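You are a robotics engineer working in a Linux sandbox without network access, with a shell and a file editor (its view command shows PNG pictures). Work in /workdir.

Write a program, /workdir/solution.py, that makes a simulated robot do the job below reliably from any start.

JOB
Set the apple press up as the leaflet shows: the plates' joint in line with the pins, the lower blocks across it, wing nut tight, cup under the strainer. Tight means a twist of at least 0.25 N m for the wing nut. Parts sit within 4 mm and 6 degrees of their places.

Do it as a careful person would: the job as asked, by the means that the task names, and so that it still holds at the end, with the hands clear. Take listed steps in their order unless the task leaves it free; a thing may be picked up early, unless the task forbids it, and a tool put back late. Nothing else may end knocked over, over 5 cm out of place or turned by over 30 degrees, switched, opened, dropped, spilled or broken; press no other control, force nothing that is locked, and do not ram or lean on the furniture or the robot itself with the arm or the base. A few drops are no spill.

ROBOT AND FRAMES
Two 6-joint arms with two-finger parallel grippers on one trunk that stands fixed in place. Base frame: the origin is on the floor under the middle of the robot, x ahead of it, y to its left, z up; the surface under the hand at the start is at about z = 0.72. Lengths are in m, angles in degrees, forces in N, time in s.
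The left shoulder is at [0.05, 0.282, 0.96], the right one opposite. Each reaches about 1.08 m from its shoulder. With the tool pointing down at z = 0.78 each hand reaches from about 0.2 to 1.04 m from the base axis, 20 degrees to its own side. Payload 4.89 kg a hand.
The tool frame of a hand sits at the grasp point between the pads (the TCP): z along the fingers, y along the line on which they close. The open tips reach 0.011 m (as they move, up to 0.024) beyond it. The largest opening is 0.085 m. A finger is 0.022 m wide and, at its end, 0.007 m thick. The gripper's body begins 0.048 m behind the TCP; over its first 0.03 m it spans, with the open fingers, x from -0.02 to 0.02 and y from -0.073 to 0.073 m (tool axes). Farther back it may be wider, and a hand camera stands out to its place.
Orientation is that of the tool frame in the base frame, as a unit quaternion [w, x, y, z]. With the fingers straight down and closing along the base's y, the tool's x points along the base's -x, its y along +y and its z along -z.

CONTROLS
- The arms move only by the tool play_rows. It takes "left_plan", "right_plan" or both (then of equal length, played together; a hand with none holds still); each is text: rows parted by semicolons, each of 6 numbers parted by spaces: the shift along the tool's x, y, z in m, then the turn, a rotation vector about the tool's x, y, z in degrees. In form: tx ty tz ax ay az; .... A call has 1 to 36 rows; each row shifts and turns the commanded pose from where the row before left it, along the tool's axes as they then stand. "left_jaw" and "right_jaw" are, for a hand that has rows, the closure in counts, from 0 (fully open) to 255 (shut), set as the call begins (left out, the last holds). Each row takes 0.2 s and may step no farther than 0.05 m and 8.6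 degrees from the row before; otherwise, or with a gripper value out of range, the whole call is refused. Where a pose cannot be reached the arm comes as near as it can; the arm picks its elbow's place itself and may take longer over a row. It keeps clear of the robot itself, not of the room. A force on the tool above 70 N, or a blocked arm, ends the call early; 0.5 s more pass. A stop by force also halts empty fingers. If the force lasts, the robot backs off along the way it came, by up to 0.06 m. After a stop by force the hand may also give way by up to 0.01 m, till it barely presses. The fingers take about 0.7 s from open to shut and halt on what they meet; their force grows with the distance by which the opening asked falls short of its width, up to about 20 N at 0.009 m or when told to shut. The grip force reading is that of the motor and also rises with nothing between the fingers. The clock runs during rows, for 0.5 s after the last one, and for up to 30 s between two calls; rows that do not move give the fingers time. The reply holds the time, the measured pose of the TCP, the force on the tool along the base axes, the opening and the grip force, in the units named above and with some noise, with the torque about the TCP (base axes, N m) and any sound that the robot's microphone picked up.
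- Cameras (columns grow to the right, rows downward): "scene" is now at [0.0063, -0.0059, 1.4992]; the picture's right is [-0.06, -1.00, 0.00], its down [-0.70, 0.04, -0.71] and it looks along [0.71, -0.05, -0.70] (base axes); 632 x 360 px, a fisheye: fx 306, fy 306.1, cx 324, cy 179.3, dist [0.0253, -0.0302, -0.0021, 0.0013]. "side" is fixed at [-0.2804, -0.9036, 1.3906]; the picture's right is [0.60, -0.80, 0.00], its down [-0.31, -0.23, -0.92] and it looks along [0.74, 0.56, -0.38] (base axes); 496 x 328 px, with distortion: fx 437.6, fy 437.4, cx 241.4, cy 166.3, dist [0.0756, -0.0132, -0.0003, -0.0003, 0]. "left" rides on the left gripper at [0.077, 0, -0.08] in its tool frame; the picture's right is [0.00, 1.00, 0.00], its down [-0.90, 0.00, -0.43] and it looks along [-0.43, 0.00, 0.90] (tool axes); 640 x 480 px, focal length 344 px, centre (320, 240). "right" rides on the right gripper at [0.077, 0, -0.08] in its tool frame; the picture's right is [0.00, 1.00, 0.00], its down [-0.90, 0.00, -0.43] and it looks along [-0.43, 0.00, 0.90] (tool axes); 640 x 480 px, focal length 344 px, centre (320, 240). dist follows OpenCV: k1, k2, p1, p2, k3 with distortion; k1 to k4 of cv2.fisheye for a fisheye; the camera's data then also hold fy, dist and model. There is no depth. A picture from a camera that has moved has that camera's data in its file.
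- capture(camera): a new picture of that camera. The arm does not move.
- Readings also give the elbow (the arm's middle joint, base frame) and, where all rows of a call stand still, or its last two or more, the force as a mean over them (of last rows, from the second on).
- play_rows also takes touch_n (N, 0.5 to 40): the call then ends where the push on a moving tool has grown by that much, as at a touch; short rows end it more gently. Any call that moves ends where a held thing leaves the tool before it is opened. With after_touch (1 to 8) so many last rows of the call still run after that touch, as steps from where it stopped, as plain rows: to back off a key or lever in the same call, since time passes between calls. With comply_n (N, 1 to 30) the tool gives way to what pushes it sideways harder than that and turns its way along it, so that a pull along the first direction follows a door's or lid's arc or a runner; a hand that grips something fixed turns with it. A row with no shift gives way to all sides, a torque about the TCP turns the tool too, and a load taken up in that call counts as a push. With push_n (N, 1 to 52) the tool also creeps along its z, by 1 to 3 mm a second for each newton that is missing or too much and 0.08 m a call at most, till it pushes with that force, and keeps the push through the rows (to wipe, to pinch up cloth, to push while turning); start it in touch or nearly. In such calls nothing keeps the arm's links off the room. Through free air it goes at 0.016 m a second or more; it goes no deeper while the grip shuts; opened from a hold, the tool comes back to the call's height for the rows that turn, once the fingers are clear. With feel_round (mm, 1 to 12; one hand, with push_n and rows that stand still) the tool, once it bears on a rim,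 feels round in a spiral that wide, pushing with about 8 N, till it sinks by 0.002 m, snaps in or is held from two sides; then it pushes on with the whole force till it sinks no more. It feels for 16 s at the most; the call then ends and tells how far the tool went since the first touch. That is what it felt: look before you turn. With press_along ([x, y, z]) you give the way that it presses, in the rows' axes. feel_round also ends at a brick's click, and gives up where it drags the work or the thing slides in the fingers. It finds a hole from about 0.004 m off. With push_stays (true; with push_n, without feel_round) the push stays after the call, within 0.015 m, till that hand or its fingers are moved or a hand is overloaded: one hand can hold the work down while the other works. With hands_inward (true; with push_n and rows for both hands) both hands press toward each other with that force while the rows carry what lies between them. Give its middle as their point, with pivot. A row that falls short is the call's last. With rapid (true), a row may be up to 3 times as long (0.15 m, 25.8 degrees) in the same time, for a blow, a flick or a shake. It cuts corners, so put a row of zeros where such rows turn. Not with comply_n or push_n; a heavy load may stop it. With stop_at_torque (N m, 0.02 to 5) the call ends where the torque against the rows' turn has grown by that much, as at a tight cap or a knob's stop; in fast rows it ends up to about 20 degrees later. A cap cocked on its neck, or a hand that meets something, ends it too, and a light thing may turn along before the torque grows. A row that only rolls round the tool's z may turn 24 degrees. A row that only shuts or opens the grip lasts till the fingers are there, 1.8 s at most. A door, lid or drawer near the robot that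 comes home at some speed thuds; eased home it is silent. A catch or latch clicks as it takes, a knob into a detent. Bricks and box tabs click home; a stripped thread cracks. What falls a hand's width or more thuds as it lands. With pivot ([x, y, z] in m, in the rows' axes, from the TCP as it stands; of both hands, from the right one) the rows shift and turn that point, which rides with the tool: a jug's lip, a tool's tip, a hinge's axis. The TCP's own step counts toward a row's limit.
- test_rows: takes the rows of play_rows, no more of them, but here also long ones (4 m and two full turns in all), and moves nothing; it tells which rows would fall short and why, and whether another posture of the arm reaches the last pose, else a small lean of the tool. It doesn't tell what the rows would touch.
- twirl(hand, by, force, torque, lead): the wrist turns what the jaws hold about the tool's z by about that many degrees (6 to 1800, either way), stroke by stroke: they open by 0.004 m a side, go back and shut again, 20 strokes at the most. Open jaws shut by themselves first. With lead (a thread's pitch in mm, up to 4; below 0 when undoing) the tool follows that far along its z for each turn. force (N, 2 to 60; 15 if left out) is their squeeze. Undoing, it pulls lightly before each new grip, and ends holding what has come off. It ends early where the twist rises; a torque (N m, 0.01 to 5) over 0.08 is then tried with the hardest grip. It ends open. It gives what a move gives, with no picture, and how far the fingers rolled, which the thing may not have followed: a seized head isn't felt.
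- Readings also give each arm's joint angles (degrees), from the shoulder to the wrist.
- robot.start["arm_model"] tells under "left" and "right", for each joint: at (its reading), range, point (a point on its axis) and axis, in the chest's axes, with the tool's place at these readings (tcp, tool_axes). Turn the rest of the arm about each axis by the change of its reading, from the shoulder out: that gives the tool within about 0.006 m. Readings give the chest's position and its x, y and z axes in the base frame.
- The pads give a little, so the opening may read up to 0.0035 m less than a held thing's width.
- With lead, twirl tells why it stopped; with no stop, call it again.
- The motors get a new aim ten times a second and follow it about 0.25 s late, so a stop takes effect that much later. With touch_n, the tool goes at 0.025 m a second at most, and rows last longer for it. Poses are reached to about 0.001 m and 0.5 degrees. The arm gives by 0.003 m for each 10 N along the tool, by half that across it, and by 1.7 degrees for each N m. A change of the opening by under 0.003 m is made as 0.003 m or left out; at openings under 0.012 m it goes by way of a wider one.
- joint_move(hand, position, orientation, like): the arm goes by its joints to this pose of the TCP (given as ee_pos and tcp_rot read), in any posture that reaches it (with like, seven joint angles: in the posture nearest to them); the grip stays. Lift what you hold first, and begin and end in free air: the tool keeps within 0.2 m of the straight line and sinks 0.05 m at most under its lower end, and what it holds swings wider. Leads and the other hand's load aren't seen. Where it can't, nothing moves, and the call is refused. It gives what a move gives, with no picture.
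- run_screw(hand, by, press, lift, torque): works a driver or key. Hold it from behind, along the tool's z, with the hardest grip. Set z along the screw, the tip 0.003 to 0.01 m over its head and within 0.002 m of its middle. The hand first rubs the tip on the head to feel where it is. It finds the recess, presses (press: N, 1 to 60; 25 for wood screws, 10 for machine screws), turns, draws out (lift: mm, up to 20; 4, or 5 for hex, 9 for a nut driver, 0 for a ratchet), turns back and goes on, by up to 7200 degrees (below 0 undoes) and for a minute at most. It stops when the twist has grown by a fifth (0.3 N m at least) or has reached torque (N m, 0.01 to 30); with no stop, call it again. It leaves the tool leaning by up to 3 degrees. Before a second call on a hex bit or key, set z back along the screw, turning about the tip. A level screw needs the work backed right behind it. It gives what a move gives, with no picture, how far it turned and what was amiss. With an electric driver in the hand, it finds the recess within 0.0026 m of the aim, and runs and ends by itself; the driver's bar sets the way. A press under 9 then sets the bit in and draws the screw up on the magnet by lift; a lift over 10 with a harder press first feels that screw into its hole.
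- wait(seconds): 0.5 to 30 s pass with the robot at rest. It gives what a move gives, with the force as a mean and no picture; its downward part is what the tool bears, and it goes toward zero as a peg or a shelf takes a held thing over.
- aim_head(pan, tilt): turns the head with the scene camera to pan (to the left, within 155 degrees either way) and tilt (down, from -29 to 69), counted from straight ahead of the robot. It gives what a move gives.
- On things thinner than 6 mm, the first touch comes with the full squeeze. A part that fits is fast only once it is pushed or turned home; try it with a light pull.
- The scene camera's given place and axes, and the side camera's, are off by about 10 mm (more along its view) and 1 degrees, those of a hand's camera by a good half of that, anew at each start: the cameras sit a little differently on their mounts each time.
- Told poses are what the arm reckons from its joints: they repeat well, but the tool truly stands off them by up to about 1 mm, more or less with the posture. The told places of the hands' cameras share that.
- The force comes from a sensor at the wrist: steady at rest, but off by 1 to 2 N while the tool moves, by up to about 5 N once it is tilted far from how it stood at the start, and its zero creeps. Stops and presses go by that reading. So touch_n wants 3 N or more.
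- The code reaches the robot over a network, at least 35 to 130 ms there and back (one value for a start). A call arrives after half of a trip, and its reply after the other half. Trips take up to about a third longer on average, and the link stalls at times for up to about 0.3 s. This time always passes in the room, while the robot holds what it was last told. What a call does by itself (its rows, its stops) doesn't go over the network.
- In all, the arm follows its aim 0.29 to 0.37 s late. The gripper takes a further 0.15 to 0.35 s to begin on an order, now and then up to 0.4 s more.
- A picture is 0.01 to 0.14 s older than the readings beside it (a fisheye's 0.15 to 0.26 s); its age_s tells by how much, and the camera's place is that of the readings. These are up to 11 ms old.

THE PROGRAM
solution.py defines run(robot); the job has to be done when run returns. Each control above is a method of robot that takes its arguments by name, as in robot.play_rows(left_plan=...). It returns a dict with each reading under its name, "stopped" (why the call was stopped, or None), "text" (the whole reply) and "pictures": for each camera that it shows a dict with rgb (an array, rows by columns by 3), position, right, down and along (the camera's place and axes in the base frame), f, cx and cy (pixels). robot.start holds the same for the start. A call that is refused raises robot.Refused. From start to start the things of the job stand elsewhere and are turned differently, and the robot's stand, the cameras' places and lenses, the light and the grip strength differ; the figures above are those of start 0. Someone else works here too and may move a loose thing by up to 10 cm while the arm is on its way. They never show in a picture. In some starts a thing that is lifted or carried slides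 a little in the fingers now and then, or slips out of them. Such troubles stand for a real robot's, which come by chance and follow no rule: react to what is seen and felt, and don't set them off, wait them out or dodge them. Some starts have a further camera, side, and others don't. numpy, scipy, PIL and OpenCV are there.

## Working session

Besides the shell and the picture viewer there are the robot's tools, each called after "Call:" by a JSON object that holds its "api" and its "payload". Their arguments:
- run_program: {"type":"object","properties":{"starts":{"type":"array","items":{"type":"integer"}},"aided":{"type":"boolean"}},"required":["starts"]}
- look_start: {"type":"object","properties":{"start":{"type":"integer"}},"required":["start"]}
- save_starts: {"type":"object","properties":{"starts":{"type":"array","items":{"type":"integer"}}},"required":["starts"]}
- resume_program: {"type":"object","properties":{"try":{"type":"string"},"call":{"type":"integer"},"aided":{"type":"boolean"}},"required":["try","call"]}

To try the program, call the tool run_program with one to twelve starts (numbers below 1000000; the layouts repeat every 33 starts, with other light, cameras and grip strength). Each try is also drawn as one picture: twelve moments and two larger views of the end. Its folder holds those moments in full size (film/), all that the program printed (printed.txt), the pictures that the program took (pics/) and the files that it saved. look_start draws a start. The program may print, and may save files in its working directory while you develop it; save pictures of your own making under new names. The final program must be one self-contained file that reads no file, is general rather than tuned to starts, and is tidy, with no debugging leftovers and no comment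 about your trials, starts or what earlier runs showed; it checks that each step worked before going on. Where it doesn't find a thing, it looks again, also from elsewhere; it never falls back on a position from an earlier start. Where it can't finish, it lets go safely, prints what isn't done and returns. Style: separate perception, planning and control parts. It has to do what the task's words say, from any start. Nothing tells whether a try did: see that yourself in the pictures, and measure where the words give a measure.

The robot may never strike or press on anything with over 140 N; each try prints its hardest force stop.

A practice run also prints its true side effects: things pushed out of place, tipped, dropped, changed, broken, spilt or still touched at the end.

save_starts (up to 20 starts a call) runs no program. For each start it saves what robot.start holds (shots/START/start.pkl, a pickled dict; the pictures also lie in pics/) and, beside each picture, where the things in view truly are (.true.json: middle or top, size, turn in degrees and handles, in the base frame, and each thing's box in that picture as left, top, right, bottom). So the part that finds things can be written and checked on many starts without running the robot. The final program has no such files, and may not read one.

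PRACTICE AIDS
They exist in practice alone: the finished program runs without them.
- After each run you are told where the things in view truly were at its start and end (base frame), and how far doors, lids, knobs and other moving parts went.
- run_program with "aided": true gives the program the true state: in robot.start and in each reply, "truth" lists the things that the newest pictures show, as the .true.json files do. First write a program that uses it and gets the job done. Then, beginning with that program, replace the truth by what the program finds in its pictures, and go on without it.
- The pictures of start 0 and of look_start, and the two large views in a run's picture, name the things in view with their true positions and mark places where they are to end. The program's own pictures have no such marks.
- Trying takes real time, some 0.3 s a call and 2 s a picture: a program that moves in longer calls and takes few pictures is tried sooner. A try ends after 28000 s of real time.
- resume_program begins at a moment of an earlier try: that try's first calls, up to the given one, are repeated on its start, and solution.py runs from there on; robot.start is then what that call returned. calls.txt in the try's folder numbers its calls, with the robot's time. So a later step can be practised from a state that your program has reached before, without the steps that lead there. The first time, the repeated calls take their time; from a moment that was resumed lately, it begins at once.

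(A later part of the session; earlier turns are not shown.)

```bash
cd /workdir; cat src/f_reach.py
```

```text
# =============================================================================
# Planning: reach and clearance
# =============================================================================

POINTING_DOWN = np.diag([-1.0, 1.0, -1.0])
ROOM_LOW, ROOM_HIGH = np.array([-0.76, -2.0]), np.array([2.0, 0.53])  # where the arms may be, in the press's frame
TRUNK = [box("unknown", (-0.15, 0.17), (-0.52, 0.52), (0, 0.99), 0)], np.eye(4)


def tool_pose(place, yaw=0.0, pitch=0.0):
    """A tool pointing down with its camera behind it as seen along yaw, tipped forward by pitch."""
    return pose(place, turn((0, 0, yaw)) @ turn((0, -pitch, 0)) @ POINTING_DOWN)


def tip_pose(tip, yaw, pitch, gap):
    """The tool pose that brings the middle between the finger tips to a point."""
    return tool_pose(tip, yaw, pitch) @ pose((0, 0, -tip_reach(gap)))


def yaw_and_tilt(tool):
    """A tool's turn about the vertical, and the rotation vector of what remains."""
    rotation = tool[:3, :3] @ POINTING_DOWN
    _, _, z, w = Rotation.from_matrix(rotation).as_quat()
    yaw = wrapped(2 * np.degrees(np.arctan2(z, w)))
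    return yaw, turn_of(turn((0, 0, -yaw)) @ rotation)


def gripper_cloud(gap, cramped=False):
    """Points on the gripper in the tool's frame; the fourth column is the room that each needs, less if cramped."""
    side, tip, knuckle = gap / 2, tip_reach(gap), 0.0634 + gap / 8

    def bar(half_width, a, b, count, room):
        stations = np.linspace(a, b, count)
        return [(x, s * y, z, room) for x in np.linspace(-half_width, half_width, 3) for y, z in stations for s in (1, -1)]

    pads = lattice(np.linspace(-0.011, 0.011, 5), (side, side + 0.007, -side, -side - 0.007),
                   tip - np.array([0, 0.008, 0.02, 0.0375]), [0.001])
    cloud = np.vstack([
        pads,
        bar(0.009, (side + 0.0135, tip - 0.0065), (side + 0.0135, tip - 0.042), 4, 0.0015),
        bar(0.0135, (side + 0.02, tip - 0.042), (side + 0.032, tip - 0.048), 2, 0.003),
        bar(0.017, (side + 0.036, tip - 0.056), (knuckle, -0.075), 4, 0.005),
        bar(0.017, (knuckle - 0.002, -0.09), (0.045, -0.1), 3, 0.005),
        bar(0.0195, (side + 0.002, tip - 0.046), (0.004, -0.05), 4, 0.003),
        [(*(r * heading(a)), z, 0.008) for r, z in ((0.0375, -0.095), (0.0375, -0.12), (0.04, -0.15), (0.042, -0.18))
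         for a in range(0, 360, 30)],
        lattice((-0.057, -0.04), (-0.017, 0, 0.017), (-0.125, -0.105, -0.085), [0.006]),
        lattice((0.05, 0.066, 0.082, 0.099), (-0.02, 0, 0.02), (-0.119, -0.1, -0.08), [0.006])])
    if cramped:
        cloud[:, 3] = np.minimum(cloud[:, 3], 0.002)
    return cloud


def load_cloud(shape, held):
    """Points on a held thing, in the tool's frame."""
    points = carry(held, outline_of(shape))
    return np.c_[points, np.full(len(points), 0.001)]


def spread_out(tools, cloud):
    """A cloud at each of several tool poses."""
    points = np.einsum("nij,mj->nmi", tools[:, :3, :3], cloud[:, :3]) + tools[:, None, :3, 3]
    return np.concatenate([points, np.broadcast_to(cloud[:, 3:], (len(tools), len(cloud), 1))], axis=2)


class Kinematics:
    """One arm in its elbow-up posture."""

    UPPER, FORE = 0.425, 0.392

    def __init__(self, model, chest):
        points, axes, tcp = np.array(model["point"]), np.array(model["axis"]), np.array(model["tcp"])
        self.base = np.array(chest) + points[0]
        self.sense = float(np.sign(axes[0, 2]))
        self.offset = float((points[5] - points[0]) @ axes[1])
        self.wrist = float((points[5] - tcp) @ axes[5]) * self.sense
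        self.hand = float((tcp - points[5]) @ np.array(model["tool_axes"])[:, 2])

    def swing(self, tools):
        wrist = tools[:, :2, 3] - self.hand * tools[:, :2, 2] - self.base[:2]
        return bearing(wrist) - np.degrees(np.arcsin(np.clip(self.offset / np.linalg.norm(wrist, axis=1), -1, 1)))

    def solve(self, tools):
        """For tool poses: the strain of each (infinite if out of reach), the wrist's roll, and balls along the arm."""
        wrist = tools[:, :3, 3] - self.hand * tools[:, :3, 2] - self.base
        swing, flat = self.swing(tools), np.zeros(len(tools))
        ahead, left = np.c_[heading(swing), flat], np.c_[heading(swing + 90), flat]
        link = unit(np.cross(tools[:, :3, 2], left))
        knuckle = wrist - self.wrist * link
        out, rise = (knuckle * ahead).sum(1), knuckle[:, 2]
        cosine = np.clip((out ** 2 + rise ** 2 - self.UPPER ** 2 - self.FORE ** 2) / (2 * self.UPPER * self.FORE), -1, 1)
        bend = np.degrees(np.arccos(cosine))
        lift = np.arctan2(out, rise) - np.arctan2(self.FORE * np.sqrt(1 - cosine ** 2), self.UPPER + self.FORE * cosine)
        roll = np.degrees(np.arctan2((tools[:, :3, 1] * link).sum(1), -(tools[:, :3, 0] * link).sum(1)))
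        sideways = np.abs((tools[:, :3, 2] * left).sum(1))
        reached = (bend > 14) & (bend < 146) & (np.abs(roll) < 168) & (sideways < 0.85) & (out > 0.08) & (lift > -1.0)
        strain = (np.maximum(36 - bend, 0) / 14) ** 2 + (np.maximum(bend - 130, 0) / 12) ** 2 + 0.6 * (roll / 130) ** 2
        elbow = self.UPPER * (np.sin(lift)[:, None] * ahead + np.outer(np.cos(lift), (0, 0, 1)))
        forearm_end = knuckle - 0.95 * self.offset * left
        chain = [elbow + share * (forearm_end - elbow) for share in np.linspace(0, 1, 10)]
        chain += [(forearm_end + knuckle) / 2, knuckle, (knuckle + wrist) / 2, wrist, wrist + 0.04 * tools[:, :3, 2]]
        chain += [share * elbow + self.offset * left for share in (0.6, 0.8, 1.0)]
        balls = np.stack(chain, 1) + self.base
        return np.where(reached, strain, np.inf), roll, np.concatenate([balls, np.full((*balls.shape[:2], 1), 0.066)], 2)


def home_pose(kinematics, press):
    """Where an arm waits: drawn in, high, and turned aside from the press as far as the walls allow."""
    angles = bearing(press[:2, 3]) - kinematics.sense * np.array([40, 30, 20, 10, 0])
    homes = np.array([tool_pose((*(kinematics.base[:2] + 0.35 * heading(angle)), TABLE_HEIGHT + 0.39),
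                                angle - 22 * kinematics.sense) for angle in angles])
    clear = Obstacles(press, []).clearance(kinematics.solve(homes)[2] + (0, 0, 0, 0.04)) > 0
    return homes[clear.argmax() if clear.any() else -1]


def resting_body(kinematics, tool):
    """The room that a waiting arm takes up."""
    balls = kinematics.solve(tool[None])[2][0, :, :3]
    return [Round("unknown", 0.11, z - 0.11, z + 0.11, at=(x, y), spacing=0)
            for x, y, z in [*balls[:-3:3], *balls[-3:], carry(tool, (0, 0, -0.08))]], np.eye(4)


class Obstacles:
    """The table, the walls and some bodies."""

    FAR = 0.012

    def __init__(self, press, bodies):
        self.press, self.floor, self.bodies = press, press[2, 3], bodies
        self.boxes = [carry(at, corners_of(shape)) for shape, at in bodies]
        self.boxes = [(corners.min(0), corners.max(0)) for corners in self.boxes]

    def clearance(self, clouds):
        """The least room left around each of several clouds, up to FAR."""
        points, room = clouds[..., :3].reshape(-1, 3), clouds[..., 3].ravel()
        level = carry(inverse(self.press), points)
        walls = np.minimum(level[:, :2] - ROOM_LOW, ROOM_HIGH - level[:, :2]).min(1)
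        gaps = np.minimum(walls, level[:, 2] + np.where(room <= 0.001, 0.0002, 0)) - room
        gaps[(room <= 0.0015) & (gaps > 0)] = self.FAR
        for body, (low, high) in zip(self.bodies, self.boxes):
            near = np.flatnonzero(np.maximum(low - points, points - high).max(1) < room + self.FAR)
            if len(near):
                gaps[near] = np.minimum(gaps[near], distance_to(body, points[near]) - room[near])
        return np.minimum(gaps.reshape(len(clouds), -1).min(1), self.FAR)

    @cached_property
    def relief(self):
        """A map of the heights that a travelling hand has to stay over."""
        area = Area(self.press, (-0.9, -0.6), (0.9, 0.7), 0.005)
        points = area.points()
        heights = np.full(len(points), self.floor)
        for body, (low, high) in zip(self.bodies, self.boxes):
            near = np.flatnonzero(np.maximum(low - points, points - high)[:, :2].max(1) < 0.005)
            if len(near):
                heights[near] = np.fmax(heights[near], top_of([body], points[near])[0])
        heights = heights.reshape(area.size[::-1]).astype(np.float32)
        return area, [cv2.dilate(heights, cv2.getStructuringElement(cv2.MORPH_ELLIPSE, (n, n))) for n in (9, 27)]

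    def shortfall(self, clouds, least):
        """How far each cloud has to rise to pass over everything, and over the least height."""
        area, (fine, coarse) = self.relief
        cells = np.round(carry(inverse(area.frame), clouds[..., :3])[..., :2] / area.cell).astype(int)
        columns, rows = np.clip(cells, 0, np.array(area.size) - 1).transpose(2, 0, 1)
        room = clouds[..., 3]
        ground = np.where(room > 0.03, coarse[rows, columns], fine[rows, columns])
        return (np.maximum(ground + 0.012, self.floor + least) + room - clouds[..., 2]).max(1)


def sweep_between(kinematics, start, end, bow):
    """Poses from start to end on an arc round the shoulder, bowed inward, with the wrist within its range."""
    ends = np.array([start, end])
    offsets = ends[:, :2, 3] - kinematics.base[:2]
    swings, (yaws, tilts) = kinematics.swing(ends), zip(*map(yaw_and_tilt, ends))
    values = np.c_[np.linalg.norm(offsets, axis=1), bearing(offsets), ends[:, 2, 3],
                   swings + wrapped(np.array(yaws) - swings), np.array(tilts)]
    change = np.abs(values[1] - values[0])
    count = int(max((length(end[:3, 3] - start[:3, 3]) + 2 * bow) / 0.02, length(change[3:]) / 6)) + 2
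    poses = []
    for share in np.linspace(0, 1, count):
        out, angle, z, yaw, *tilt = values[0] + share * (values[1] - values[0])
        place = kinematics.base[:2] + (out - bow * np.sin(np.pi * share) ** 0.7) * heading(angle)
        poses.append(pose((*place, z), turn((0, 0, yaw)) @ turn(tilt) @ POINTING_DOWN))
    return np.array(poses)


def plan_travel(kinematics, obstacles, start, end, cloud, least, stay_low=False):
    """Poses from start to end over the obstacles and at least so high over the table, or None."""
    best, least_cost = None, np.inf
    for bow in (0, 0.06, 0.14, 0.24):
        tools = sweep_between(kinematics, start, end, bow)
        steps = np.linalg.norm(np.diff(tools[:, :2, 3], axis=0), axis=1)
        run = np.r_[0, np.cumsum(steps)]
        if stay_low:
            tools[1:-1, 2, 3] = min(start[2, 3], end[2, 3])
        for _ in range(3):
            clouds = np.concatenate([spread_out(tools, cloud), kinematics.solve(tools)[2]], axis=1)
            needed = tools[:, 2, 3] + np.maximum(obstacles.shortfall(clouds, least), 0)
            needed = (needed - 2.0 * np.abs(run[:, None] - run)).max(1)
            tools[:, 2, 3] = np.minimum(np.maximum.accumulate(needed), np.maximum.accumulate(needed[::-1])[::-1])
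        strain, roll, balls = kinematics.solve(tools)
        cost = run[-1] + 2 * tools[:, 2, 3].max() + 0.02 * strain.max()
        if cost < least_cost and np.abs(np.diff(roll)).max() < 40:
            if obstacles.clearance(np.concatenate([spread_out(tools, cloud), balls], axis=1)).min() > 0:
                best, least_cost = tools, cost
                if tools[:, 2, 3].max() <= max(tools[0, 2, 3], tools[-1, 2, 3]):
                    break
    return None if best is None else [best[0], best[0], *best[1:-1:1 if stay_low else 2], best[-1], best[-1], end]
```

```bash
cd /workdir; cat src/g_plans.py
```

```text
# =============================================================================
# Planning: seats, holds, carries and views
# =============================================================================

WIDTHS = {"pin": 0.015, "plate": 0.014, "block": 0.022, "disc": 0.038, "washer": 0.034, "nut": 0.032,
          "strainer": 0.043, "cup": 0.055}
GRIP_HEIGHTS = {  # how far down the fingers come beside a part; the usual height first
    "pin": (0.054, 0.0565), "plate": (0.016, 0.020), "block": (0.008, 0.012), "disc": (0.0078, 0.0105),
    "washer": (0.0018,), "nut": (0.005, 0.0125), "strainer": (0.0138,), "cup": (0.016, 0.025)}
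OPENING, RELEASE = 0.013, 0.007  # how much wider than a thing the jaws are to take it, and to let it go
HOVER, LIFT, RETREAT = 0.07, 0.04, 0.055
THREAD_START, NUT_HOME = 0.2425, 0.230  # the heights of the nut's foot as it takes the thread, and when it is tight
THREAD_STROKE = 70  # how far the holding hand starts it
CRANK_RADIUS, WING_LEAD = 0.033, 25  # where the fingers push a wing, and how far it then is ahead of them


@dataclass(eq=False)
class Seat:
    """Where a part is to go. Each way is a list of offsets that lead to it, all in the press's frame."""
    name: str
    kind: str
    at: np.ndarray
    ways: list
    period: float = 0  # the turn after which the part sits just as well; 0 for any
    slack: float = 0  # the part is let go so far above the seat
    leeway: float = 0.006  # a part that touches less than so far above that point has gone in
    stroke: float = 0  # the part is then turned so far clockwise
    threaded: bool = False  # a hole or the screw keeps the part in line
    covered: bool = False  # the hand has to leave the way it came
    final: bool = True

    def miss(self, press, at):
        """How far a part at a pose is from the seat, as a share of what the job allows."""
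        off = inverse(variant_like(press @ self.at, at, self.period)) @ at
        middle = middle_of(SHAPES[self.kind])
        shift = (carry(off, middle) - middle) * ((0.6, 0.6, 0.8) if self.threaded else 1)
        return max(length(shift) / 0.004, length(turn_of(off)) / 6)


def from_outside(angle, out, rise):
    return [[(*(out * heading(angle)), rise + 0.012), (0, 0, rise)]]


def from_sides(angle, aside, out, rise):
    """Ways that ask for less reach than the one from outside."""
    return [[(*(out * heading(angle) + aside * heading(angle + side)), rise + 0.012), (*(out * heading(angle)), rise), (0, 0, rise)]
            for side in (90, -90)]


def on_screw(name, kind, z, **more):
    ways = [[(0, 0, SCREW_TOP + 0.018 - z), (0, 0, SCREW_TOP + 0.004 - z)]]
    return Seat(name, kind, upright(z=z), ways, leeway=max(THREAD_START - 0.004 - z, 0.0028), threaded=True, **more)


def on_table(kind, at, period):
    return Seat(f"the {kind} on a free spot", kind, at, [[(0, 0, HOVER), (0, 0, 0.016)]], period and 360,
                leeway=HOVER, final=False)


STEPS = [  # in the leaflet's order
    [Seat(f"the pin {side} the spout", "pin", upright(x, 0, 0.105), [[(0, 0, 0.076), (0, 0, 0.056)]],
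          slack=0.005, leeway=0.004, threaded=True)
     for side, x in (("by", LUG_OFFSET), ("opposite", -LUG_OFFSET))],
    [Seat(f"the {side} half plate", "plate", upright(0, 0, 0.145, yaw),
          from_outside(yaw + 90, 0.035, 0.03) + from_sides(yaw + 90, 0.1, 0.011, 0.031), 360)
     for side, yaw in (("rear", 0), ("front", 180))],
    [Seat(f"the {side} lower block", "block", upright(*(0.033 * heading(a)), 0.159, 90), from_outside(a, 0.025, 0.024), 180)
     for side, a in (("right", 0), ("left", 180))],
    [Seat(f"the {side} upper block", "block", upright(*(0.033 * heading(a)), 0.181, 0),
          from_outside(a, 0.025, 0.012) + from_sides(a, 0.08, 0, 0.008), 180)
     for side, a in (("rear", 90), ("front", 270))],
    [on_screw("the pressure disc", "disc", 0.203)],
    [on_screw("the washer", "washer", 0.221)],
    [on_screw("the wing nut", "nut", THREAD_START, stroke=THREAD_STROKE)],
    [Seat("the strainer", "strainer", upright(RING_OFFSET, 0, 0.0685), from_outside(0, 0.025, 0.034))],
    [Seat("the cup", "cup", upright(RING_OFFSET, 0, 0.012),
          [[(*(0.085 * heading(a)), 0.028), (*(0.07 * heading(a)), 0.0035), (0, 0, 0.0035)] for a in (-75, -50, -25, 0, 25, 50)],
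          covered=True)],
]


@dataclass
class Hold:
    """How the tool stands in a part's frame while it holds the part."""
    tool: np.ndarray
    contact: np.ndarray
    cost: float
    gap: float  # the opening with which the hand comes down
    cramped: bool


@cache
def holds_of(kind, cramped=False):
    """The ways to hold a kind of part, but for those that follow from its symmetry.

    The set for cramped places is finer, leans farther, and comes down with a narrower opening.
    """
    width = WIDTHS[kind]
    gap = width + (RELEASE if cramped else OPENING)

    def hold(x, y, lowest, yaw, pitch, lead=0.007, cost=0.0):
        ahead = np.array([x, y]) + lead * np.clip(pitch / 25, -1, 1) * heading(yaw)
        tip = (*ahead, lowest + 0.011 * abs(np.sin(np.radians(pitch))))
        return Hold(tip_pose(tip, yaw, pitch, width), np.array([x, y, lowest + 0.005]),
                    cost + (pitch / (32 if pitch > 0 or cramped else 22)) ** 2, gap, cramped)

    def lying(x, z, pitch, cost):
        return Hold(tip_pose((x, 0, z), 0, pitch, width), np.array([0, 0, 0.058]), cost, gap, cramped)

    pitches = range(-60, 61, 6) if cramped else (-25, -12, 0, 10, 20, 30, 40, 48)
    heights = GRIP_HEIGHTS[kind] if cramped or kind in ("pin", "cup") else GRIP_HEIGHTS[kind][:1]
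    yaws = (0, 5, 10) if cramped else (0,)
    if kind == "pin":
        holds = [hold(0, 0, z, yaw, pitch, cost=120 * (z - heights[0])) for z in heights for yaw in yaws for pitch in pitches]
        holds += [lying(x, z, pitch, (pitch / 32) ** 2)
                  for x, z, pitch in ((-0.002, 0.052, 42), (-0.001, 0.0525, 52), (0.0005, 0.054, 62))]
        return holds + [lying(x - 0.011 * abs(np.sin(np.radians(lean))), 0.058 + along + 0.006 * np.clip(lean / 30, -1, 1),
                              85 + lean, (lean / 32) ** 2 + 50 * abs(along) - 200 * (x - 0.0048))
                        for x in (0.0048, 0.002) for lean in range(-40, 41, 8) for along in (-0.006, 0, 0.006) if cramped]
    if kind == "plate":
        return [hold(0, KNOB_OFFSET, z, yaw + step, pitch, 0.005)
                for z in heights for yaw in yaws for step in range(0, 360, 15) for pitch in (*pitches, 55)]
    if kind == "block":
        return [hold(x, 0, z, 0, pitch, 0, 0.6 * (x / 0.03) ** 2) for z in heights for x in np.arange(-0.033, 0.034, 0.0055)
                for pitch in (*pitches, 55) if abs(x - 0.008 * np.tan(np.radians(pitch))) < 0.0345]
    if kind == "cup":
        return [hold(0, 0, z, yaw, pitch, 0.009, -0.5 * (pitch / 32) ** 2)
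                for z in heights for yaw in yaws for pitch in (*pitches, 56) if cramped or pitch >= 0]
    if kind == "nut" and cramped:
        yaws = (-15, 0, 15)
    return [hold(0, 0, z, yaw, pitch) for z in heights for yaw in yaws for pitch in pitches]


def tools_of(holds):
    return np.array([hold.tool for hold in holds])


def variants(at, period):
    """The poses that are as good as one, for a thing that is the same after a turn about its own axis."""
    return np.array([at @ upright(yaw=yaw) for yaw in np.arange(0, 360, period or 15)])


def variant_like(at, other, period):
    """The variant of a pose that is most like another pose."""
    yaw = yaw_of(inverse(at) @ other)
    return at @ upright(yaw=yaw - wrapped(yaw, period) if period else yaw)


def stations(seat, press, goal, way):
    """The poses that a part takes along a way to its goal, in the base frame."""
    return [shifted(goal, *(press[:3, :3] @ offset)) for offset in [*way, (0, 0, seat.slack)]]


@dataclass
class Carry:
    """How an arm takes a part to a seat. source and goal are poses of the part."""
    arm: object
    part: Part
    hold: Hold
    source: np.ndarray
    seat: Seat
    goal: np.ndarray
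    way: list
    cost: float
    gripped: np.ndarray = None  # the pose of the part in the tool's frame, as the fingers shut on it
    held: np.ndarray = None  # that pose as it is reckoned now

    def route(self, press):
        """The poses of the tool along the way."""
        return [at @ inverse(self.held) for at in stations(self.seat, press, self.goal, self.way)]

    def way_out(self, press, tool):
        """The poses by which the empty hand leaves the seat."""
        return self.route(press)[-2::-1] if self.seat.covered else [tool @ pose((0, 0, -RETREAT))]


@dataclass
class Crank:
    """How an arm's shut fingers go round the screw behind a wing of the nut. Turns count clockwise from the start."""
    arm: object
    nut: np.ndarray  # the pose of the nut at the start
    home: float  # the height at which it is due to tighten
    yaw: float
    pitch: float

    @property
    def centre(self):
        return self.nut[:2, 3]

    @property
    def start(self):
        """The bearing from the screw at which the fingers come down: midway between the wings, on the near side."""
        return self.yaw + 180 + wrapped(yaw_of(self.nut) + 90 - self.yaw, 180)

    @property
    def travel(self):
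        return 360 * (self.nut[2, 3] - self.home) / THREAD_PITCH

    def nut_at(self, turned):
        spun = turned - 90 + WING_LEAD
        return shifted(self.nut @ upright(yaw=-spun), z=-min(spun, self.travel) / 360 * THREAD_PITCH)

    def tool(self, turned, rise=0.0):
        place = self.centre + CRANK_RADIUS * heading(self.start - turned)
        return tip_pose((*place, self.nut_at(turned)[2, 3] + 0.0192 + rise), self.yaw, self.pitch, 0)

    def turn(self, tool):
        """How far a tool has gone round, but for whole turns."""
        return self.start - bearing(carry(tool, (0, 0, tip_reach(0)))[:2] - self.centre)


class Planner:
    """Chooses among arms, holds and ways by what the scene leaves free."""

    def __init__(self, scene, arms):
        self.scene, self.arms = scene, arms
        self.homes = {arm: home_pose(arm.kinematics, scene.press) for arm in arms}

    def robot(self, arm):
        """The rest of the robot. While one arm moves, the other one is at home, unless it holds something."""
        other = arm.partner
        return [TRUNK, resting_body(other.kinematics, other.aim if other.holding else self.homes[other])]

    def obstacles(self, arm, but=None):
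        return Obstacles(self.scene.press, self.scene.bodies(but) + self.robot(arm))

    def headroom(self, but=None):
        """How high over the table a hand travels, since the loose things may have been moved."""
        tops = [carry(part.at, corners_of(SHAPES[part.kind]))[:, 2].max() - self.scene.floor
                for part in self.scene.loose() if part is not but]
        return min(max([0.035, *tops]), 0.07) + 0.012

    def travel(self, arm, start, end, gap, part=None, held=None):
        """A path for a hand that is empty or holds a part; None if there is none."""
        obstacles = self.obstacles(arm, part)
        for cramped in (False, True):
            more = gripper_cloud(arm.gap, cramped) if part is None else load_cloud(SHAPES[part.kind], held)
            path = plan_travel(arm.kinematics, obstacles, start, end, np.vstack([gripper_cloud(gap, cramped), more]),
                               0.075 if part is None else self.headroom(part), stay_low=part is not None)
            if path is not None:
                return path
        return None

    @staticmethod
    def costs(arm, tools, cloud=None, obstacles=None):
        """The cost of each of many sequences of tool poses: strain and lack of room. Without obstacles, strain alone."""
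        flat = tools.reshape(-1, 4, 4)
        strain, roll, balls = arm.kinematics.solve(flat)
        costs = strain.reshape(tools.shape[:-2]).max(-1)
        costs[np.ptp(roll.reshape(tools.shape[:-2]), axis=-1) > 150] = np.inf
        if obstacles is not None:
            count, reached = tools.shape[-3], np.flatnonzero(np.isfinite(costs))
            for some in np.array_split(reached, len(reached) // 60 + 1) if len(reached) else []:
                rows = (some[:, None] * count + np.arange(count)).ravel()
                clouds = np.concatenate([spread_out(flat[rows], cloud), balls[rows]], axis=1)
                room = obstacles.clearance(clouds).reshape(-1, count).min(1)
                costs.flat[some] += np.where(room > 0, 1.5 * (1 - room / obstacles.FAR) ** 2, np.inf)
        return costs

    def pick_costs(self, arm, sources, holds, obstacles):
        """Costs by source and hold."""
        grasps = sources[:, None] @ tools_of(holds)
        tools = np.array([pose((0, 0, z)) for z in (0, 0.025, HOVER)]) @ grasps[:, :, None]
        steep = np.where(grasps[..., 2, 2] < -0.45, 0, np.inf)
        cloud = gripper_cloud(holds[0].gap, holds[0].cramped)
        return self.costs(arm, tools, cloud, obstacles) + steep + [hold.cost for hold in holds]

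    def still_free(self, plan):
        """Whether the hand can still come down on the part of a carry."""
        hold = replace(plan.hold, cramped=True)
        return np.isfinite(self.pick_costs(plan.arm, plan.source[None], [hold], self.obstacles(plan.arm, plan.part)).min())

    def cramped_holds(self, part):
        """The best of the finer holds by which either arm can take a part."""
        holds, sources, chosen = holds_of(part.kind, cramped=True), variants(part.at, PERIODS.get(part.kind, 0)), set()
        for arm in self.arms:
            costs = self.pick_costs(arm, sources, holds, self.obstacles(arm, part)).min(0)
            chosen.update(k for k in np.argsort(costs)[:30] if np.isfinite(costs[k]))
        return [holds[k] for k in sorted(chosen)]

    def place_options(self, arm, seat, tools, obstacles):
        """For each of some tool poses in the part's frame, the least cost at a seat; with its goal and way."""
        options = [(goal, way) for goal in variants(self.scene.press @ seat.at, seat.period) for way in seat.ways]
        costs = []
        for goal, way in options:
            route = stations(seat, self.scene.press, goal, way)
            route += [blend(*route[:2], 0.5), *(goal @ upright(yaw=-share * seat.stroke) for share in (0.5, 1) if seat.stroke)]
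            paths = np.array(route) @ tools[:, None]
            if seat.covered:
                outward = unit(self.scene.press[:2, :2] @ way[0][:2])
                extra = np.where(unit(paths[:, 0, :2, 0]) @ outward < 0.97, np.inf, 0)
            else:
                last = goal @ upright(yaw=-seat.stroke) @ tools
                paths = np.concatenate([paths, (last @ pose((0, 0, -RETREAT)))[:, None]], axis=1)
                extra = 0.2 * (len(way) - 2)
            costs.append(self.costs(arm, paths, gripper_cloud(WIDTHS[seat.kind] + RELEASE), obstacles) + extra)
        costs = np.array(costs)
        return [(costs[best, k], *options[best]) for k, best in enumerate(costs.argmin(0))]

    def direct(self, parts, seats, holds):
        """The carries that take one of some parts of a kind straight to one of some seats, the best first."""
        tools, found = tools_of(holds), []
        for arm in self.arms:
            obstacles = self.obstacles(arm, parts[0] if len(parts) == 1 else None)
            places = [self.place_options(arm, seat, tools, obstacles) for seat in seats]
            for part in parts:
                sources = variants(part.at, PERIODS.get(part.kind, 0))
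                picks = self.pick_costs(arm, sources, holds, self.obstacles(arm, part))
                picks += 0.1 * np.linalg.norm((sources[:, None] @ tools)[..., :3, :3] - arm.aim[:3, :3], axis=(2, 3))
                for seat, options in zip(seats, places):
                    for k, (cost, goal, way) in enumerate(options):
                        cost += picks[:, k].min() + 0.3 * apart(arm.aim, part.at)
                        if np.isfinite(cost):
                            found.append(Carry(arm, part, holds[k], sources[picks[:, k].argmin()], seat, goal, way, cost))
        return sorted(found, key=lambda option: option.cost)

    def passable(self, option):
        """Whether there is a path to the part, and with it to the start of its way."""
        arm, part, hold = option.arm, option.part, option.hold
        grasp = option.source @ hold.tool
        entry = stations(option.seat, self.scene.press, option.goal, option.way)[0] @ hold.tool
        return (self.travel(arm, shifted(grasp, z=LIFT), entry, WIDTHS[part.kind], part, inverse(hold.tool)) is not None
                and self.travel(arm, arm.aim, shifted(grasp, z=HOVER), hold.gap) is not None)

    def free_spots(self, near, but=None):
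        """Places on the table with room all round, in the press's frame; those that suit some points best first."""
        press = self.scene.press
        spots = lattice(np.arange(-0.44, 0.5, 0.03), np.arange(-0.27, 0.2, 0.03), [0.008])
        points = carry(press, spots)
        room = np.min([distance_to(body, points) for body in self.scene.bodies(but)], axis=0)
        room = np.minimum(room, np.linalg.norm(spots[:, :2], axis=1) - 0.12)
        costs = sum(np.abs(np.linalg.norm(points[:, :2] - base[:2], axis=1) - 0.66) for base in near)
        costs = costs + 0.3 * np.linalg.norm(spots[:, :2], axis=1) + 3 * np.maximum(0.11 - room, 0)
        chosen = []
        for k in np.argsort(costs):
            if room[k] > 0.075 and all(length(spots[k] - other) > 0.07 for other in chosen):
                chosen.append(spots[k])
        return [upright(x, y) for x, y, _ in chosen[:5]]

    def staged(self, part, seats, holds):
        """The carries that take a part to a free spot from which it can go on to a seat, the best first."""
        kind, press, found = part.kind, self.scene.press, []
        usual, (rest, period) = holds_of(kind), RESTS[kind][-1]
        sources = variants(part.at, PERIODS.get(kind, 0))
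        picks = {arm: self.pick_costs(arm, sources, holds, self.obstacles(arm, part)) for arm in self.arms}
        places = {arm: np.min([[cost for cost, _, _ in self.place_options(arm, seat, tools_of(usual), self.obstacles(arm, part))]
                               for seat in seats], axis=0) for arm in self.arms}
        for first, second in itertools.product(self.arms, repeat=2):
            if np.isinf(picks[first].min()) or np.isinf(places[second].min()):
                continue
            for spot in self.free_spots([first.kinematics.base, second.kinematics.base], part):
                goals = variants(press @ spot, 0) @ rest
                there = self.pick_costs(first, goals, holds, None) + picks[first].min(0) - [hold.cost for hold in holds]
                onward = (self.pick_costs(second, goals, usual, None) + places[second]).min(1)
                onward = np.tile(onward.reshape(-1, period // 15 or 1).min(0), 360 // (period or 15))
                total = there + onward[:, None] + 0.5 * length(spot[:2, 3])
                for turned, k in zip(*np.unravel_index(np.argsort(total, axis=None)[:6], total.shape)):
                    seat = on_table(kind, inverse(press) @ goals[turned], period)
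                    cost, goal, way = self.place_options(first, seat, holds[k].tool[None], self.obstacles(first, part))[0]
                    source = sources[picks[first][:, k].argmin()]
                    if np.isfinite(total[turned, k] + cost):
                        found.append(Carry(first, part, holds[k], source, seat, goal, way, total[turned, k] + cost + 2.0))
        return sorted(found, key=lambda option: option.cost)

    def landings(self, arm, kind):
        """Seats on free spots of the table, for a part that has to be put down."""
        return [on_table(kind, spot @ upright(yaw=yaw) @ rest, period) for spot in self.free_spots([arm.kinematics.base])[:3]
                for rest, period in RESTS[kind] for yaw in range(0, period and 360 or 1, 30)]

    def best_carry(self, parts, seats, holds):
        best = next(filter(self.passable, self.direct(parts, seats, holds)[:25]), None)
        if best is None or (best.cost > 4.0 and parts[0].kind != "pin"):
            options = [option for part in parts for option in self.staged(part, seats, holds)
                       if best is None or option.cost < best.cost]
            return next(filter(self.passable, sorted(options, key=lambda option: option.cost)[:25]), best)
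        return best

    def next_carry(self, parts, seats):
        """The best way to bring one of some parts to one of some seats, or nearer to it; None if there is none."""
        best = self.best_carry(parts, seats, holds_of(parts[0].kind))
        for part in parts:
            if best is None and (holds := self.cramped_holds(part)):
                best = self.best_carry([part], seats, holds)
        return best

    def strokes(self, arm, part, way):
        """The ways in which shut fingers can drag a part by a level vector: their costs, and where they set down."""
        spots = carry(part.at, middle_of(SHAPES[part.kind])) + np.outer((0, 0.013, 0.033), unit(way))
        spots[:, 2] = top_of([part.body], spots)[0]
        out = bearing(spots[0] - arm.kinematics.base)
        tools = [tip_pose(spot + (*(0.01 * np.cos(np.radians(pitch)) * heading(out + yaw) * np.sign(pitch)),
                                  0.003 + 0.011 * np.sin(np.radians(abs(pitch)))), out + yaw, pitch, 0)
                 for spot in spots[np.isfinite(spots[:, 2])]
                 for yaw, pitch in lattice(range(-180, 180, 15), (-50, -35, 0, 20, 35, 50))]
        offsets = [(0, 0, HOVER), (0, 0, 0.03), (0, 0, 0), way / 2, way, way + (0, 0, 0.03), way + (0, 0, HOVER)]
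        paths = np.array([[shifted(tool, *offset) for offset in offsets] for tool in tools]).reshape(-1, len(offsets), 4, 4)
        costs = self.costs(arm, paths, gripper_cloud(0), self.obstacles(arm, part)) if tools else []
        return [(cost + 3 * (1 + tool[2, 2]), tool) for cost, tool in zip(costs, tools) if np.isfinite(cost)]

    def drag(self, part):
        """How to drag a part to where a hand can take it: an arm, where it sets down, and a level vector; or None."""
        holds, cloud = holds_of(part.kind, cramped=part.kind == "pin"), load_cloud(SHAPES[part.kind], np.eye(4))
        obstacles, found = {arm: self.obstacles(arm, part) for arm in self.arms}, []
        for distance, angle in lattice((0.04, 0.08), range(0, 360, 20)):
            way = np.array([*(distance * heading(angle)), 0])
            places = np.array([shifted(part.at, *(share * way + (0, 0, 0.003))) for share in np.linspace(0.2, 1.2, 6)])
            level = carry(inverse(self.scene.press), places[-1, :3, 3])[:2]
            inland = np.minimum(level - WORK_LOW, WORK_HIGH - level).min() > 0.1
            if inland and obstacles[self.arms[0]].clearance(spread_out(places, cloud)).min() > 0:
                sources = variants(shifted(part.at, *way), PERIODS.get(part.kind, 0))
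                pick = min(self.pick_costs(arm, sources, holds, obstacles[arm]).min() for arm in self.arms)
                found += [(cost + pick, arm, tool, way) for arm in self.arms if np.isfinite(pick)
                          for cost, tool in self.strokes(arm, part, way)]
        found.sort(key=lambda option: option[0])
        return next(((arm, tool, way) for _, arm, tool, way in found[:30]
                     if self.travel(arm, arm.aim, shifted(tool, z=HOVER), 0) is not None), None)

    def reroute(self, plan, seats):
        """Suits a carry to how its part now lies in the hand. It stays as it is while that works, else it gets the
        best way to one of some seats. Returns whether there is any."""
        same = replace(plan.seat, at=inverse(self.scene.press) @ plan.goal, ways=[plan.way], period=360)
        tool, obstacles = inverse(plan.held)[None], self.obstacles(plan.arm)
        if plan.seat in seats and np.isfinite(self.place_options(plan.arm, same, tool, obstacles)[0][0]):
            return True
        options = [(*self.place_options(plan.arm, seat, tool, obstacles)[0], seat) for seat in seats]
        cost, *best = min(options, key=lambda option: option[0], default=(np.inf,))
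        if np.isfinite(cost):
            plan.goal, plan.way, plan.seat = best
        return bool(np.isfinite(cost))

    def side_view(self, arm, body, across, hiding):
        """A path to where a hand's camera shows a body well, and much along a direction; None if there is none."""
        middle, points = carry(body[1], middle_of(body[0])), carry(body[1], outline_of(body[0]))
        options = lattice(range(0, 360, 15), (0, 15, 30, 45), (0.19, 0.25, 0.32, 0.4))
        cameras = np.array([pose(middle, (tool_pose(middle, yaw, pitch) @ CAMERA_IN_TOOL)[:3, :3]) @ pose((0, 0, -away))
                            for yaw, pitch, away in options])
        tools = cameras @ inverse(CAMERA_IN_TOOL)
        costs = self.costs(arm, tools[:, None], gripper_cloud(WIDEST) + (0, 0, 0, 0.015), self.obstacles(arm))
        gains = np.abs(cameras[:, :3, 2] @ across) * 0.4 / (0.2 + options[:, 2]) - 0.1 * costs
        for k in np.flatnonzero(gains > 0):
            rays = points - cameras[k, :3, 3]
            gains[k] *= np.mean(cast(cameras[k, :3, 3], unit(rays), hiding)[0] > np.linalg.norm(rays, axis=1) - 0.004) + 0.1
        paths = (self.travel(arm, arm.aim, tools[k], WIDEST) for k in np.argsort(-gains)[:12] if gains[k] > 0.1)
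        return next(filter(None, paths), None)

    def crank(self, arm, nut):
        """The best way for an arm to crank the nut; None if it has none."""
        centre, out = self.scene.press[:2, 3], bearing(self.scene.press[:2, 3] - arm.kinematics.base[:2])
        options = lattice(out + np.array([-30, 0, 30]), (0, 10, 18, 26))
        tips = [(*(centre + CRANK_RADIUS * heading(a)), self.scene.floor + z)
                for a in range(0, 360, 60) for z in (NUT_HOME + 0.018, THREAD_START + 0.042)]
        tools = np.array([[tip_pose(tip, yaw, pitch, 0) for tip in tips] for yaw, pitch in options])
        costs = self.costs(arm, tools, gripper_cloud(0), self.obstacles(arm, nut)) + (options[:, 1] / 25) ** 2
        best = Crank(arm, nut.at, self.scene.floor + NUT_HOME, *options[costs.argmin()])
        return best if np.isfinite(costs.min()) else None


class Lookout:
    """Chooses the poses from which an arm's camera looks over the table."""

    def __init__(self, arm, planner):
        base, press = arm.kinematics.base, planner.scene.press
        places = carry(press, lattice(np.arange(-0.5, 0.6, 0.07), np.arange(-0.42, 0.3, 0.07), (0.32, 0.39)))
        places = places[np.abs(np.linalg.norm(places[:, :2] - base[:2], axis=1) - 0.66) < 0.3]
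        tools = np.array([tool_pose(place, bearing(place - base) + yaw, pitch)
                          for place in places for yaw in (-90, -45, 0, 45, 90) for pitch in (-20, 0, 18)])
        costs = Planner.costs(arm, tools[:, None])
        tools = tools[costs < 1.5]
        clouds = np.concatenate([spread_out(tools, gripper_cloud(0.085)[::7]), arm.kinematics.solve(tools)[2]], axis=1)
        self.tools = tools[Obstacles(press, planner.robot(arm)).clearance(clouds) >= Obstacles.FAR]
        self.cameras = self.tools @ CAMERA_IN_TOOL
        self.used = []

    def quality(self, cameras, points, hiding=None):
        """How well each camera shows each point, from 0 to 1."""
        offsets = points - cameras[:, None, :3, 3]
        x, y, z = np.einsum("nji,npj->inp", cameras[:, :3, :3], offsets)
        framed = (np.abs(x) < 0.82 * z) & (np.abs(y) < 0.6 * z) & ((y < 0.12 * z) | (np.abs(x) < 0.24 * z))
        reach = np.linalg.norm(offsets, axis=2)
        quality = framed * np.clip((-offsets[..., 2] / reach - 0.5) / 0.28, 0, 1) * np.clip((0.85 - reach) / 0.3, 0, 1)
        for row, camera, rays, ends in zip(quality, cameras, offsets, reach) if hiding else []:
            row *= cast(camera[:3, 3], unit(rays), hiding)[0] > ends
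        return quality

    def best(self, points, wanted, hiding):
        """The gain, the tool pose and the qualities of the view that adds most to what is wanted of some points."""
        novelty = np.ones(len(self.tools))
        for tool in self.used:
            difference = (np.linalg.norm(self.tools[:, :3, 3] - tool[:3, 3], axis=1) / 0.25
                          + np.linalg.norm(self.tools[:, :3, :3] - tool[:3, :3], axis=(1, 2)) / 2)
            novelty = np.minimum(novelty, np.clip(difference, 0, 1))
        some = np.flatnonzero(wanted > 0.05)
        some = some[::len(some) // 150 + 1]

        def gains(indices, hiding):
            quality = self.quality(self.cameras[indices], points[some], hiding)
            return np.minimum(quality, wanted[some]).sum(1) * novelty[indices] / max(len(some), 1)

        indices = np.argsort(-gains(np.arange(len(self.tools)), None))[:400:2]
        exact = gains(indices, hiding)
        best = indices[exact.argmax()]
        return exact.max(), self.tools[best], self.quality(self.cameras[best:best + 1], points, hiding)[0]
```

```bash
cd /workdir; cat src/h_control.py src/i_scout.py
```

```text
# =============================================================================
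# Control: the arms
# =============================================================================


class Mishap(Exception):
    """Something did not go as planned; the step may be tried again."""


class Slipped(Mishap):
    """The held part has left the fingers."""


class Hopeless(Exception):
    """Trying again would not help."""


class Link:
    """The robot with its latest readings."""

    def __init__(self, robot):
        self.robot, self.reading = robot, robot.start
        self.arms = [Arm(self, hand) for hand in ("left", "right")]
        self.head = Lens()

    def call(self, name, **arguments):
        try:
            self.reading = getattr(self.robot, name)(**arguments)
        except self.robot.Refused as refusal:
            raise Mishap(f"{name} was refused: {refusal}") from refusal
        return self.reading["stopped"]

    def rest(self, seconds=0.5):
        self.call("wait", seconds=seconds)

    def picture(self, camera):
        return self.robot.capture(camera=camera)["pictures"][camera]

    def overview(self):
        return View(self.picture("scene"), self.head)


def row_between(a, b):
    step = inverse(a) @ b
    return " ".join(f"{value:.5f}" for value in (*step[:3, 3], *turn_of(step)))


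class Arm:
    """One arm with its gripper and camera."""

    def __init__(self, link, hand):
        self.link, self.hand, self.lens = link, hand, Lens()
        self.kinematics = Kinematics(link.reading["arm_model"][hand], link.reading["chest position"])
        self.aim = self.tool  # the commanded pose
        self.holding = 0.0  # the width of what is in the fingers

    @property
    def partner(self):
        return next(arm for arm in self.link.arms if arm is not self)

    def read(self, name):
        return np.array(self.link.reading[f"{self.hand}_{name}"])

    @property
    def tool(self):
        rotation = Rotation.from_quat(np.roll(self.read("tcp_rot"), -1)).as_matrix()
        return self.lens.drift @ pose(self.read("ee_pos"), rotation)

    @property
    def gap(self):
        return float(self.read("finger_gap"))

    def twist(self, centre):
        """The moment on the resting tool about an upright axis."""
        lever, force = self.tool[:2, 3] - centre, self.read("mean force")
        return float(lever[0] * force[1] - lever[1] * force[0] + self.read("wrist_torque")[2])

    def play(self, poses, gap=None, **options):
        """Plays one row to each pose. Returns whether a touch ended it."""
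        if gap is not None:
            options[f"{self.hand}_jaw"] = int(np.clip(round((WIDEST - gap) / 0.000333), 0, 255))
        for first in range(0, len(poses), 36):
            some = poses[first:first + 36]
            options[f"{self.hand}_plan"] = "; ".join(map(row_between, [self.aim, *some], some))
            stopped = self.link.call("play_rows", **options)
            self.aim = self.tool if stopped or "push_n" in options else some[-1]
            if self.holding and (self.gap < self.holding - 0.007 or "left the tool" in (stopped or "")):
                self.holding = 0.0
                raise Slipped("the part has slipped out of the fingers")
            if stopped and "touch_n" not in options and "push_n" not in options:
                raise Mishap(stopped)
            if stopped:
                return True
        return False

    def rows_through(self, poses, step):
        rows = []
        for a, b in zip([self.aim, *poses], poses):
            count = int(max(length(b[:3, 3] - a[:3, 3]) / step, length(turn_of(inverse(a) @ b)) / 8)) + 1
            rows += [blend(a, b, (k + 1) / count) for k in range(count)]
        return rows

    def move(self, poses, gap=None, step=0.04):
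        """Moves through free air, and makes sure that it has arrived."""
        self.play(self.rows_through(poses, step), gap)
        for tolerance in (0.002, 0.004):
            if length(self.tool[:3, 3] - poses[-1][:3, 3]) < tolerance and length(turn_of(inverse(self.tool) @ poses[-1])) < 2:
                return
            self.correct(poses[-1])
        raise Mishap(f"the {self.hand} arm fell short")

    def correct(self, target):
        """Lets the arm settle, then takes out what it stands off a pose."""
        self.link.rest()
        self.aim = self.tool
        self.play(self.rows_through([target], 0.02))

    def feel(self, poses, force=5.0, step=0.004):
        """Moves slowly till the end or a touch. Returns whether it touched."""
        return self.play(self.rows_through(poses, step), touch_n=force)

    def set_gap(self, gap):
        self.holding = 0.0
        for _ in range(3):
            self.play([self.aim] * 2, gap)
            if self.gap > gap - 0.002 and self.gap < gap + 0.003:
                return

    def grip(self, width):
        """Shuts the jaws. Returns whether something of that width is in them."""
        for _ in range(3):
            with suppress(Mishap):
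                self.play([self.aim] * 3, 0.0)
            if self.read("grip_force") > 10:
                break
        self.holding = width if abs(self.gap - width) < 0.004 else 0.0
        return bool(self.holding)

    def look(self):
        self.link.rest()
        return View(self.link.picture(self.hand), self.lens, self.gap)


# =============================================================================
# Control: moving about and looking
# =============================================================================

HEAD_POSES = [(0, 45), (35, 45), (-35, 45), (0, 30), (70, 45), (-70, 45)]
PRESS_MARKS = np.array([  # points that a view of the press should show
    (0, 0, 0.25), (LUG_OFFSET + 0.008, 0, 0.16), (-LUG_OFFSET - 0.008, 0, 0.16), (RING_OFFSET, 0, 0.085),
    (0, 0.07, 0.17), (0, -0.07, 0.17), (0.19, 0.1, 0.015), (0.19, -0.1, 0.015), (-0.1, -0.1, 0.015)])
CATCHES = np.array([  # points of the press on which a falling part may come to rest
    *[(*(out * heading(angle)), z) for out, z in ((0.04, 0.165), (0.092, 0.105)) for angle in range(30, 360, 60)],
    *lattice((-0.09, 0, 0.12, 0.18), (-0.09, 0.09), [0.032]), (0.17, 0, 0.032)])


class Scout:
    """Moves the arms about the scene, one at a time, and keeps the scene up to date through their cameras."""

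    def __init__(self, link):
        self.link, self.arms = link, link.arms
        self.scene = Scene(self.spot_press())
        self.planner = Planner(self.scene, self.arms)
        self.lookouts = {arm: Lookout(arm, self.planner) for arm in self.arms}

    def spot_press(self):
        score, press = find_press([View(self.link.reading["pictures"]["scene"], self.link.head)])
        for pan, tilt in HEAD_POSES:
            if score > PRESS_SCORE:
                break
            self.link.call("aim_head", pan=pan, tilt=tilt)
            self.link.rest()
            score, press = find_press([self.link.overview()])
        if score <= PRESS_SCORE:
            raise Mishap("the press was not found")
        return press

    def go(self, arm, target, gap=WIDEST):
        """Brings an empty hand to a pose, after sending the other one home."""
        self.park(arm.partner)
        self.travel(arm, target, gap)

    def park(self, arm):
        if length(arm.aim[:3, 3] - self.planner.homes[arm][:3, 3]) > 0.01:
            self.travel(arm, self.planner.homes[arm], WIDEST)

    def travel(self, arm, target, gap):
        """Moves an empty hand straight to a pose, or else up and by way of its home."""
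        path = self.planner.travel(arm, arm.aim, target, gap)
        if path is None:
            above, home = at_height(arm.aim, max(arm.aim[2, 3], TABLE_HEIGHT + 0.33)), self.planner.homes[arm]
            legs = [self.planner.travel(arm, start, end, gap) for start, end in ((above, home), (home, target))]
            if any(leg is None for leg in legs):
                raise Mishap(f"the {arm.hand} arm has no way there")
            if arm.feel([above], 8, 0.01):
                raise Mishap(f"the {arm.hand} hand cannot rise")
            path = legs[0] + legs[1]
        arm.move(path, gap)

    def survey(self, arm, points, wanted, limit):
        """Takes views until some points have been shown as well as wanted. Lessens wanted by what was seen."""
        views, enough = [], 0.04 * wanted.sum()
        while len(views) < limit and wanted.sum() > enough:
            gain, tool, quality = self.lookouts[arm].best(points, wanted, self.scene.fixtures())
            if gain < 0.06:
                break
            self.lookouts[arm].used.append(tool)
            self.go(arm, tool)
            views.append(arm.look())
            wanted -= np.minimum(quality, wanted)
        return views

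    def second_view(self, arm, first, body, but=None):
        """A view of a body across the line of sight of a first one, in a list; empty if the arm can get none."""
        hiding = self.scene.bodies(but) + (first.fingers() if arm.partner.holding else [])
        path = self.planner.side_view(arm, body, first.tool[:3, 1], hiding)
        if path is None:
            return []
        arm.move(path, WIDEST)
        return [anchor(arm.look(), self.scene.press, [*hiding, body])]

    def table_points(self):
        """Points all over the free table top."""
        axes = [np.arange(low + 0.04, high, 0.04) for low, high in zip(WORK_LOW, WORK_HIGH)]
        points = carry(self.scene.press, lattice(*axes, [0.015]))
        return points[np.min([distance_to(body, points) for body in self.scene.fixtures()], axis=0) > 0.02]

    def take_stock(self):
        """Looks over the table with both hands, calibrates their cameras, and finds the press and the parts."""
        scene, views = self.scene, []
        for arm in self.arms:
            self.park(arm)
        score, leaflet = find_leaflet([self.link.overview()], scene.press)
        scene.leaflet = leaflet if score > LEAFLET_SCORE else None
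        points = self.table_points()
        distances = {arm: np.linalg.norm(points - arm.kinematics.base, axis=1) for arm in self.arms}
        for arm in sorted(self.arms, key=lambda arm: -apart(self.planner.homes[arm], scene.press)):
            own = self.survey(arm, points, 1.4 * (distances[arm] <= np.minimum(*distances.values())), 6)
            press = self.calibrate(arm, own)
            if views:
                arm.lens.drift = scene.press @ inverse(press)
                arm.aim = arm.lens.drift @ arm.aim
            else:
                scene.press = press
            views += own
        scene.leaflet = max((score, leaflet), find_leaflet(views, scene.press), key=lambda found: found[0])[1]
        scene.detect(views, scene.whole_table())

    def calibrate(self, arm, views):
        """Adds views of the press to those of an arm until its camera is calibrated.

        Returns the pose of the press as that arm reckons it.
        """
        for _ in range(3):
            views += self.survey(arm, carry(self.scene.press, PRESS_MARKS), np.full(len(PRESS_MARKS), 9.0), 3)
            if not views:
                break
            arm.lens.white = np.median([table_colour(view.rgb) for view in views], axis=0)
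            calibrate_by_pads(views[-1])
            _, press = find_press(views, self.scene.press)
            if showing := views_of(views, (FRAME, press), [], 6):
                press, fit = calibrate_by_press(showing, press)
                if fit.support > 0.4:
                    return press
        raise Mishap(f"the {arm.hand} camera could not be calibrated")

    def recheck(self, arm, part):
        """Looks at a part and its neighbours from where the hand is, and makes sure that the part has not been moved."""
        scene, views, before = self.scene, [arm.look()], part.at
        scene.detect(views, scene.table_around(before[:3, 3], 0.2), scene.in_view(views, before[:3, 3], 0.14))
        if part.at is None and part.steady:
            part.at, part.steady = before, False
        if part.at is None or apart(part.at, before) > 0.006:
            scene.refuted.append((part.kind, before))
            raise Mishap(f"the {part.kind} has been moved")

    def search(self, part, likely=()):
        """Looks for a missing part: round where it was last, and then ever farther away. Returns the views."""
        scene, views = self.scene, []
        if not part.searches:
            for lookout in self.lookouts.values():
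                lookout.used.clear()
        part.searches += 1
        centre = scene.press[:3, 3] if part.last is None else part.last
        spots = np.vstack([self.table_points(), carry(scene.press, CATCHES)[:None if part.fallen else 0]])
        for reach, limit in ((0.21 if part.last is None else 0.13, 2), (0.3, 4), (2.0, 5)):
            points = spots[np.linalg.norm(spots[:, :2] - centre[:2], axis=1) < reach]
            wanted, new = np.full(len(points), 1.5), []
            for arm in sorted(self.arms, key=lambda arm: length(arm.kinematics.base - centre)):
                if wanted.sum() > 0.3 * len(points):
                    new += self.survey(arm, points, wanted, limit)
            views += new
            if new:
                area = scene.table_around(centre, reach + 0.1) if reach < 1 else scene.whole_table()
                near_press = length(centre[:2] - scene.press[:2, 3]) < reach + 0.2
                guesses = [*likely, *scene.seeds_on_press(views, part.kind)] if part.fallen and near_press else []
                scene.detect(views, area, scene.in_view(views, centre, 0.2), [(part.kind, at) for at in guesses])
            if part.at is not None:
                break
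        return views
```

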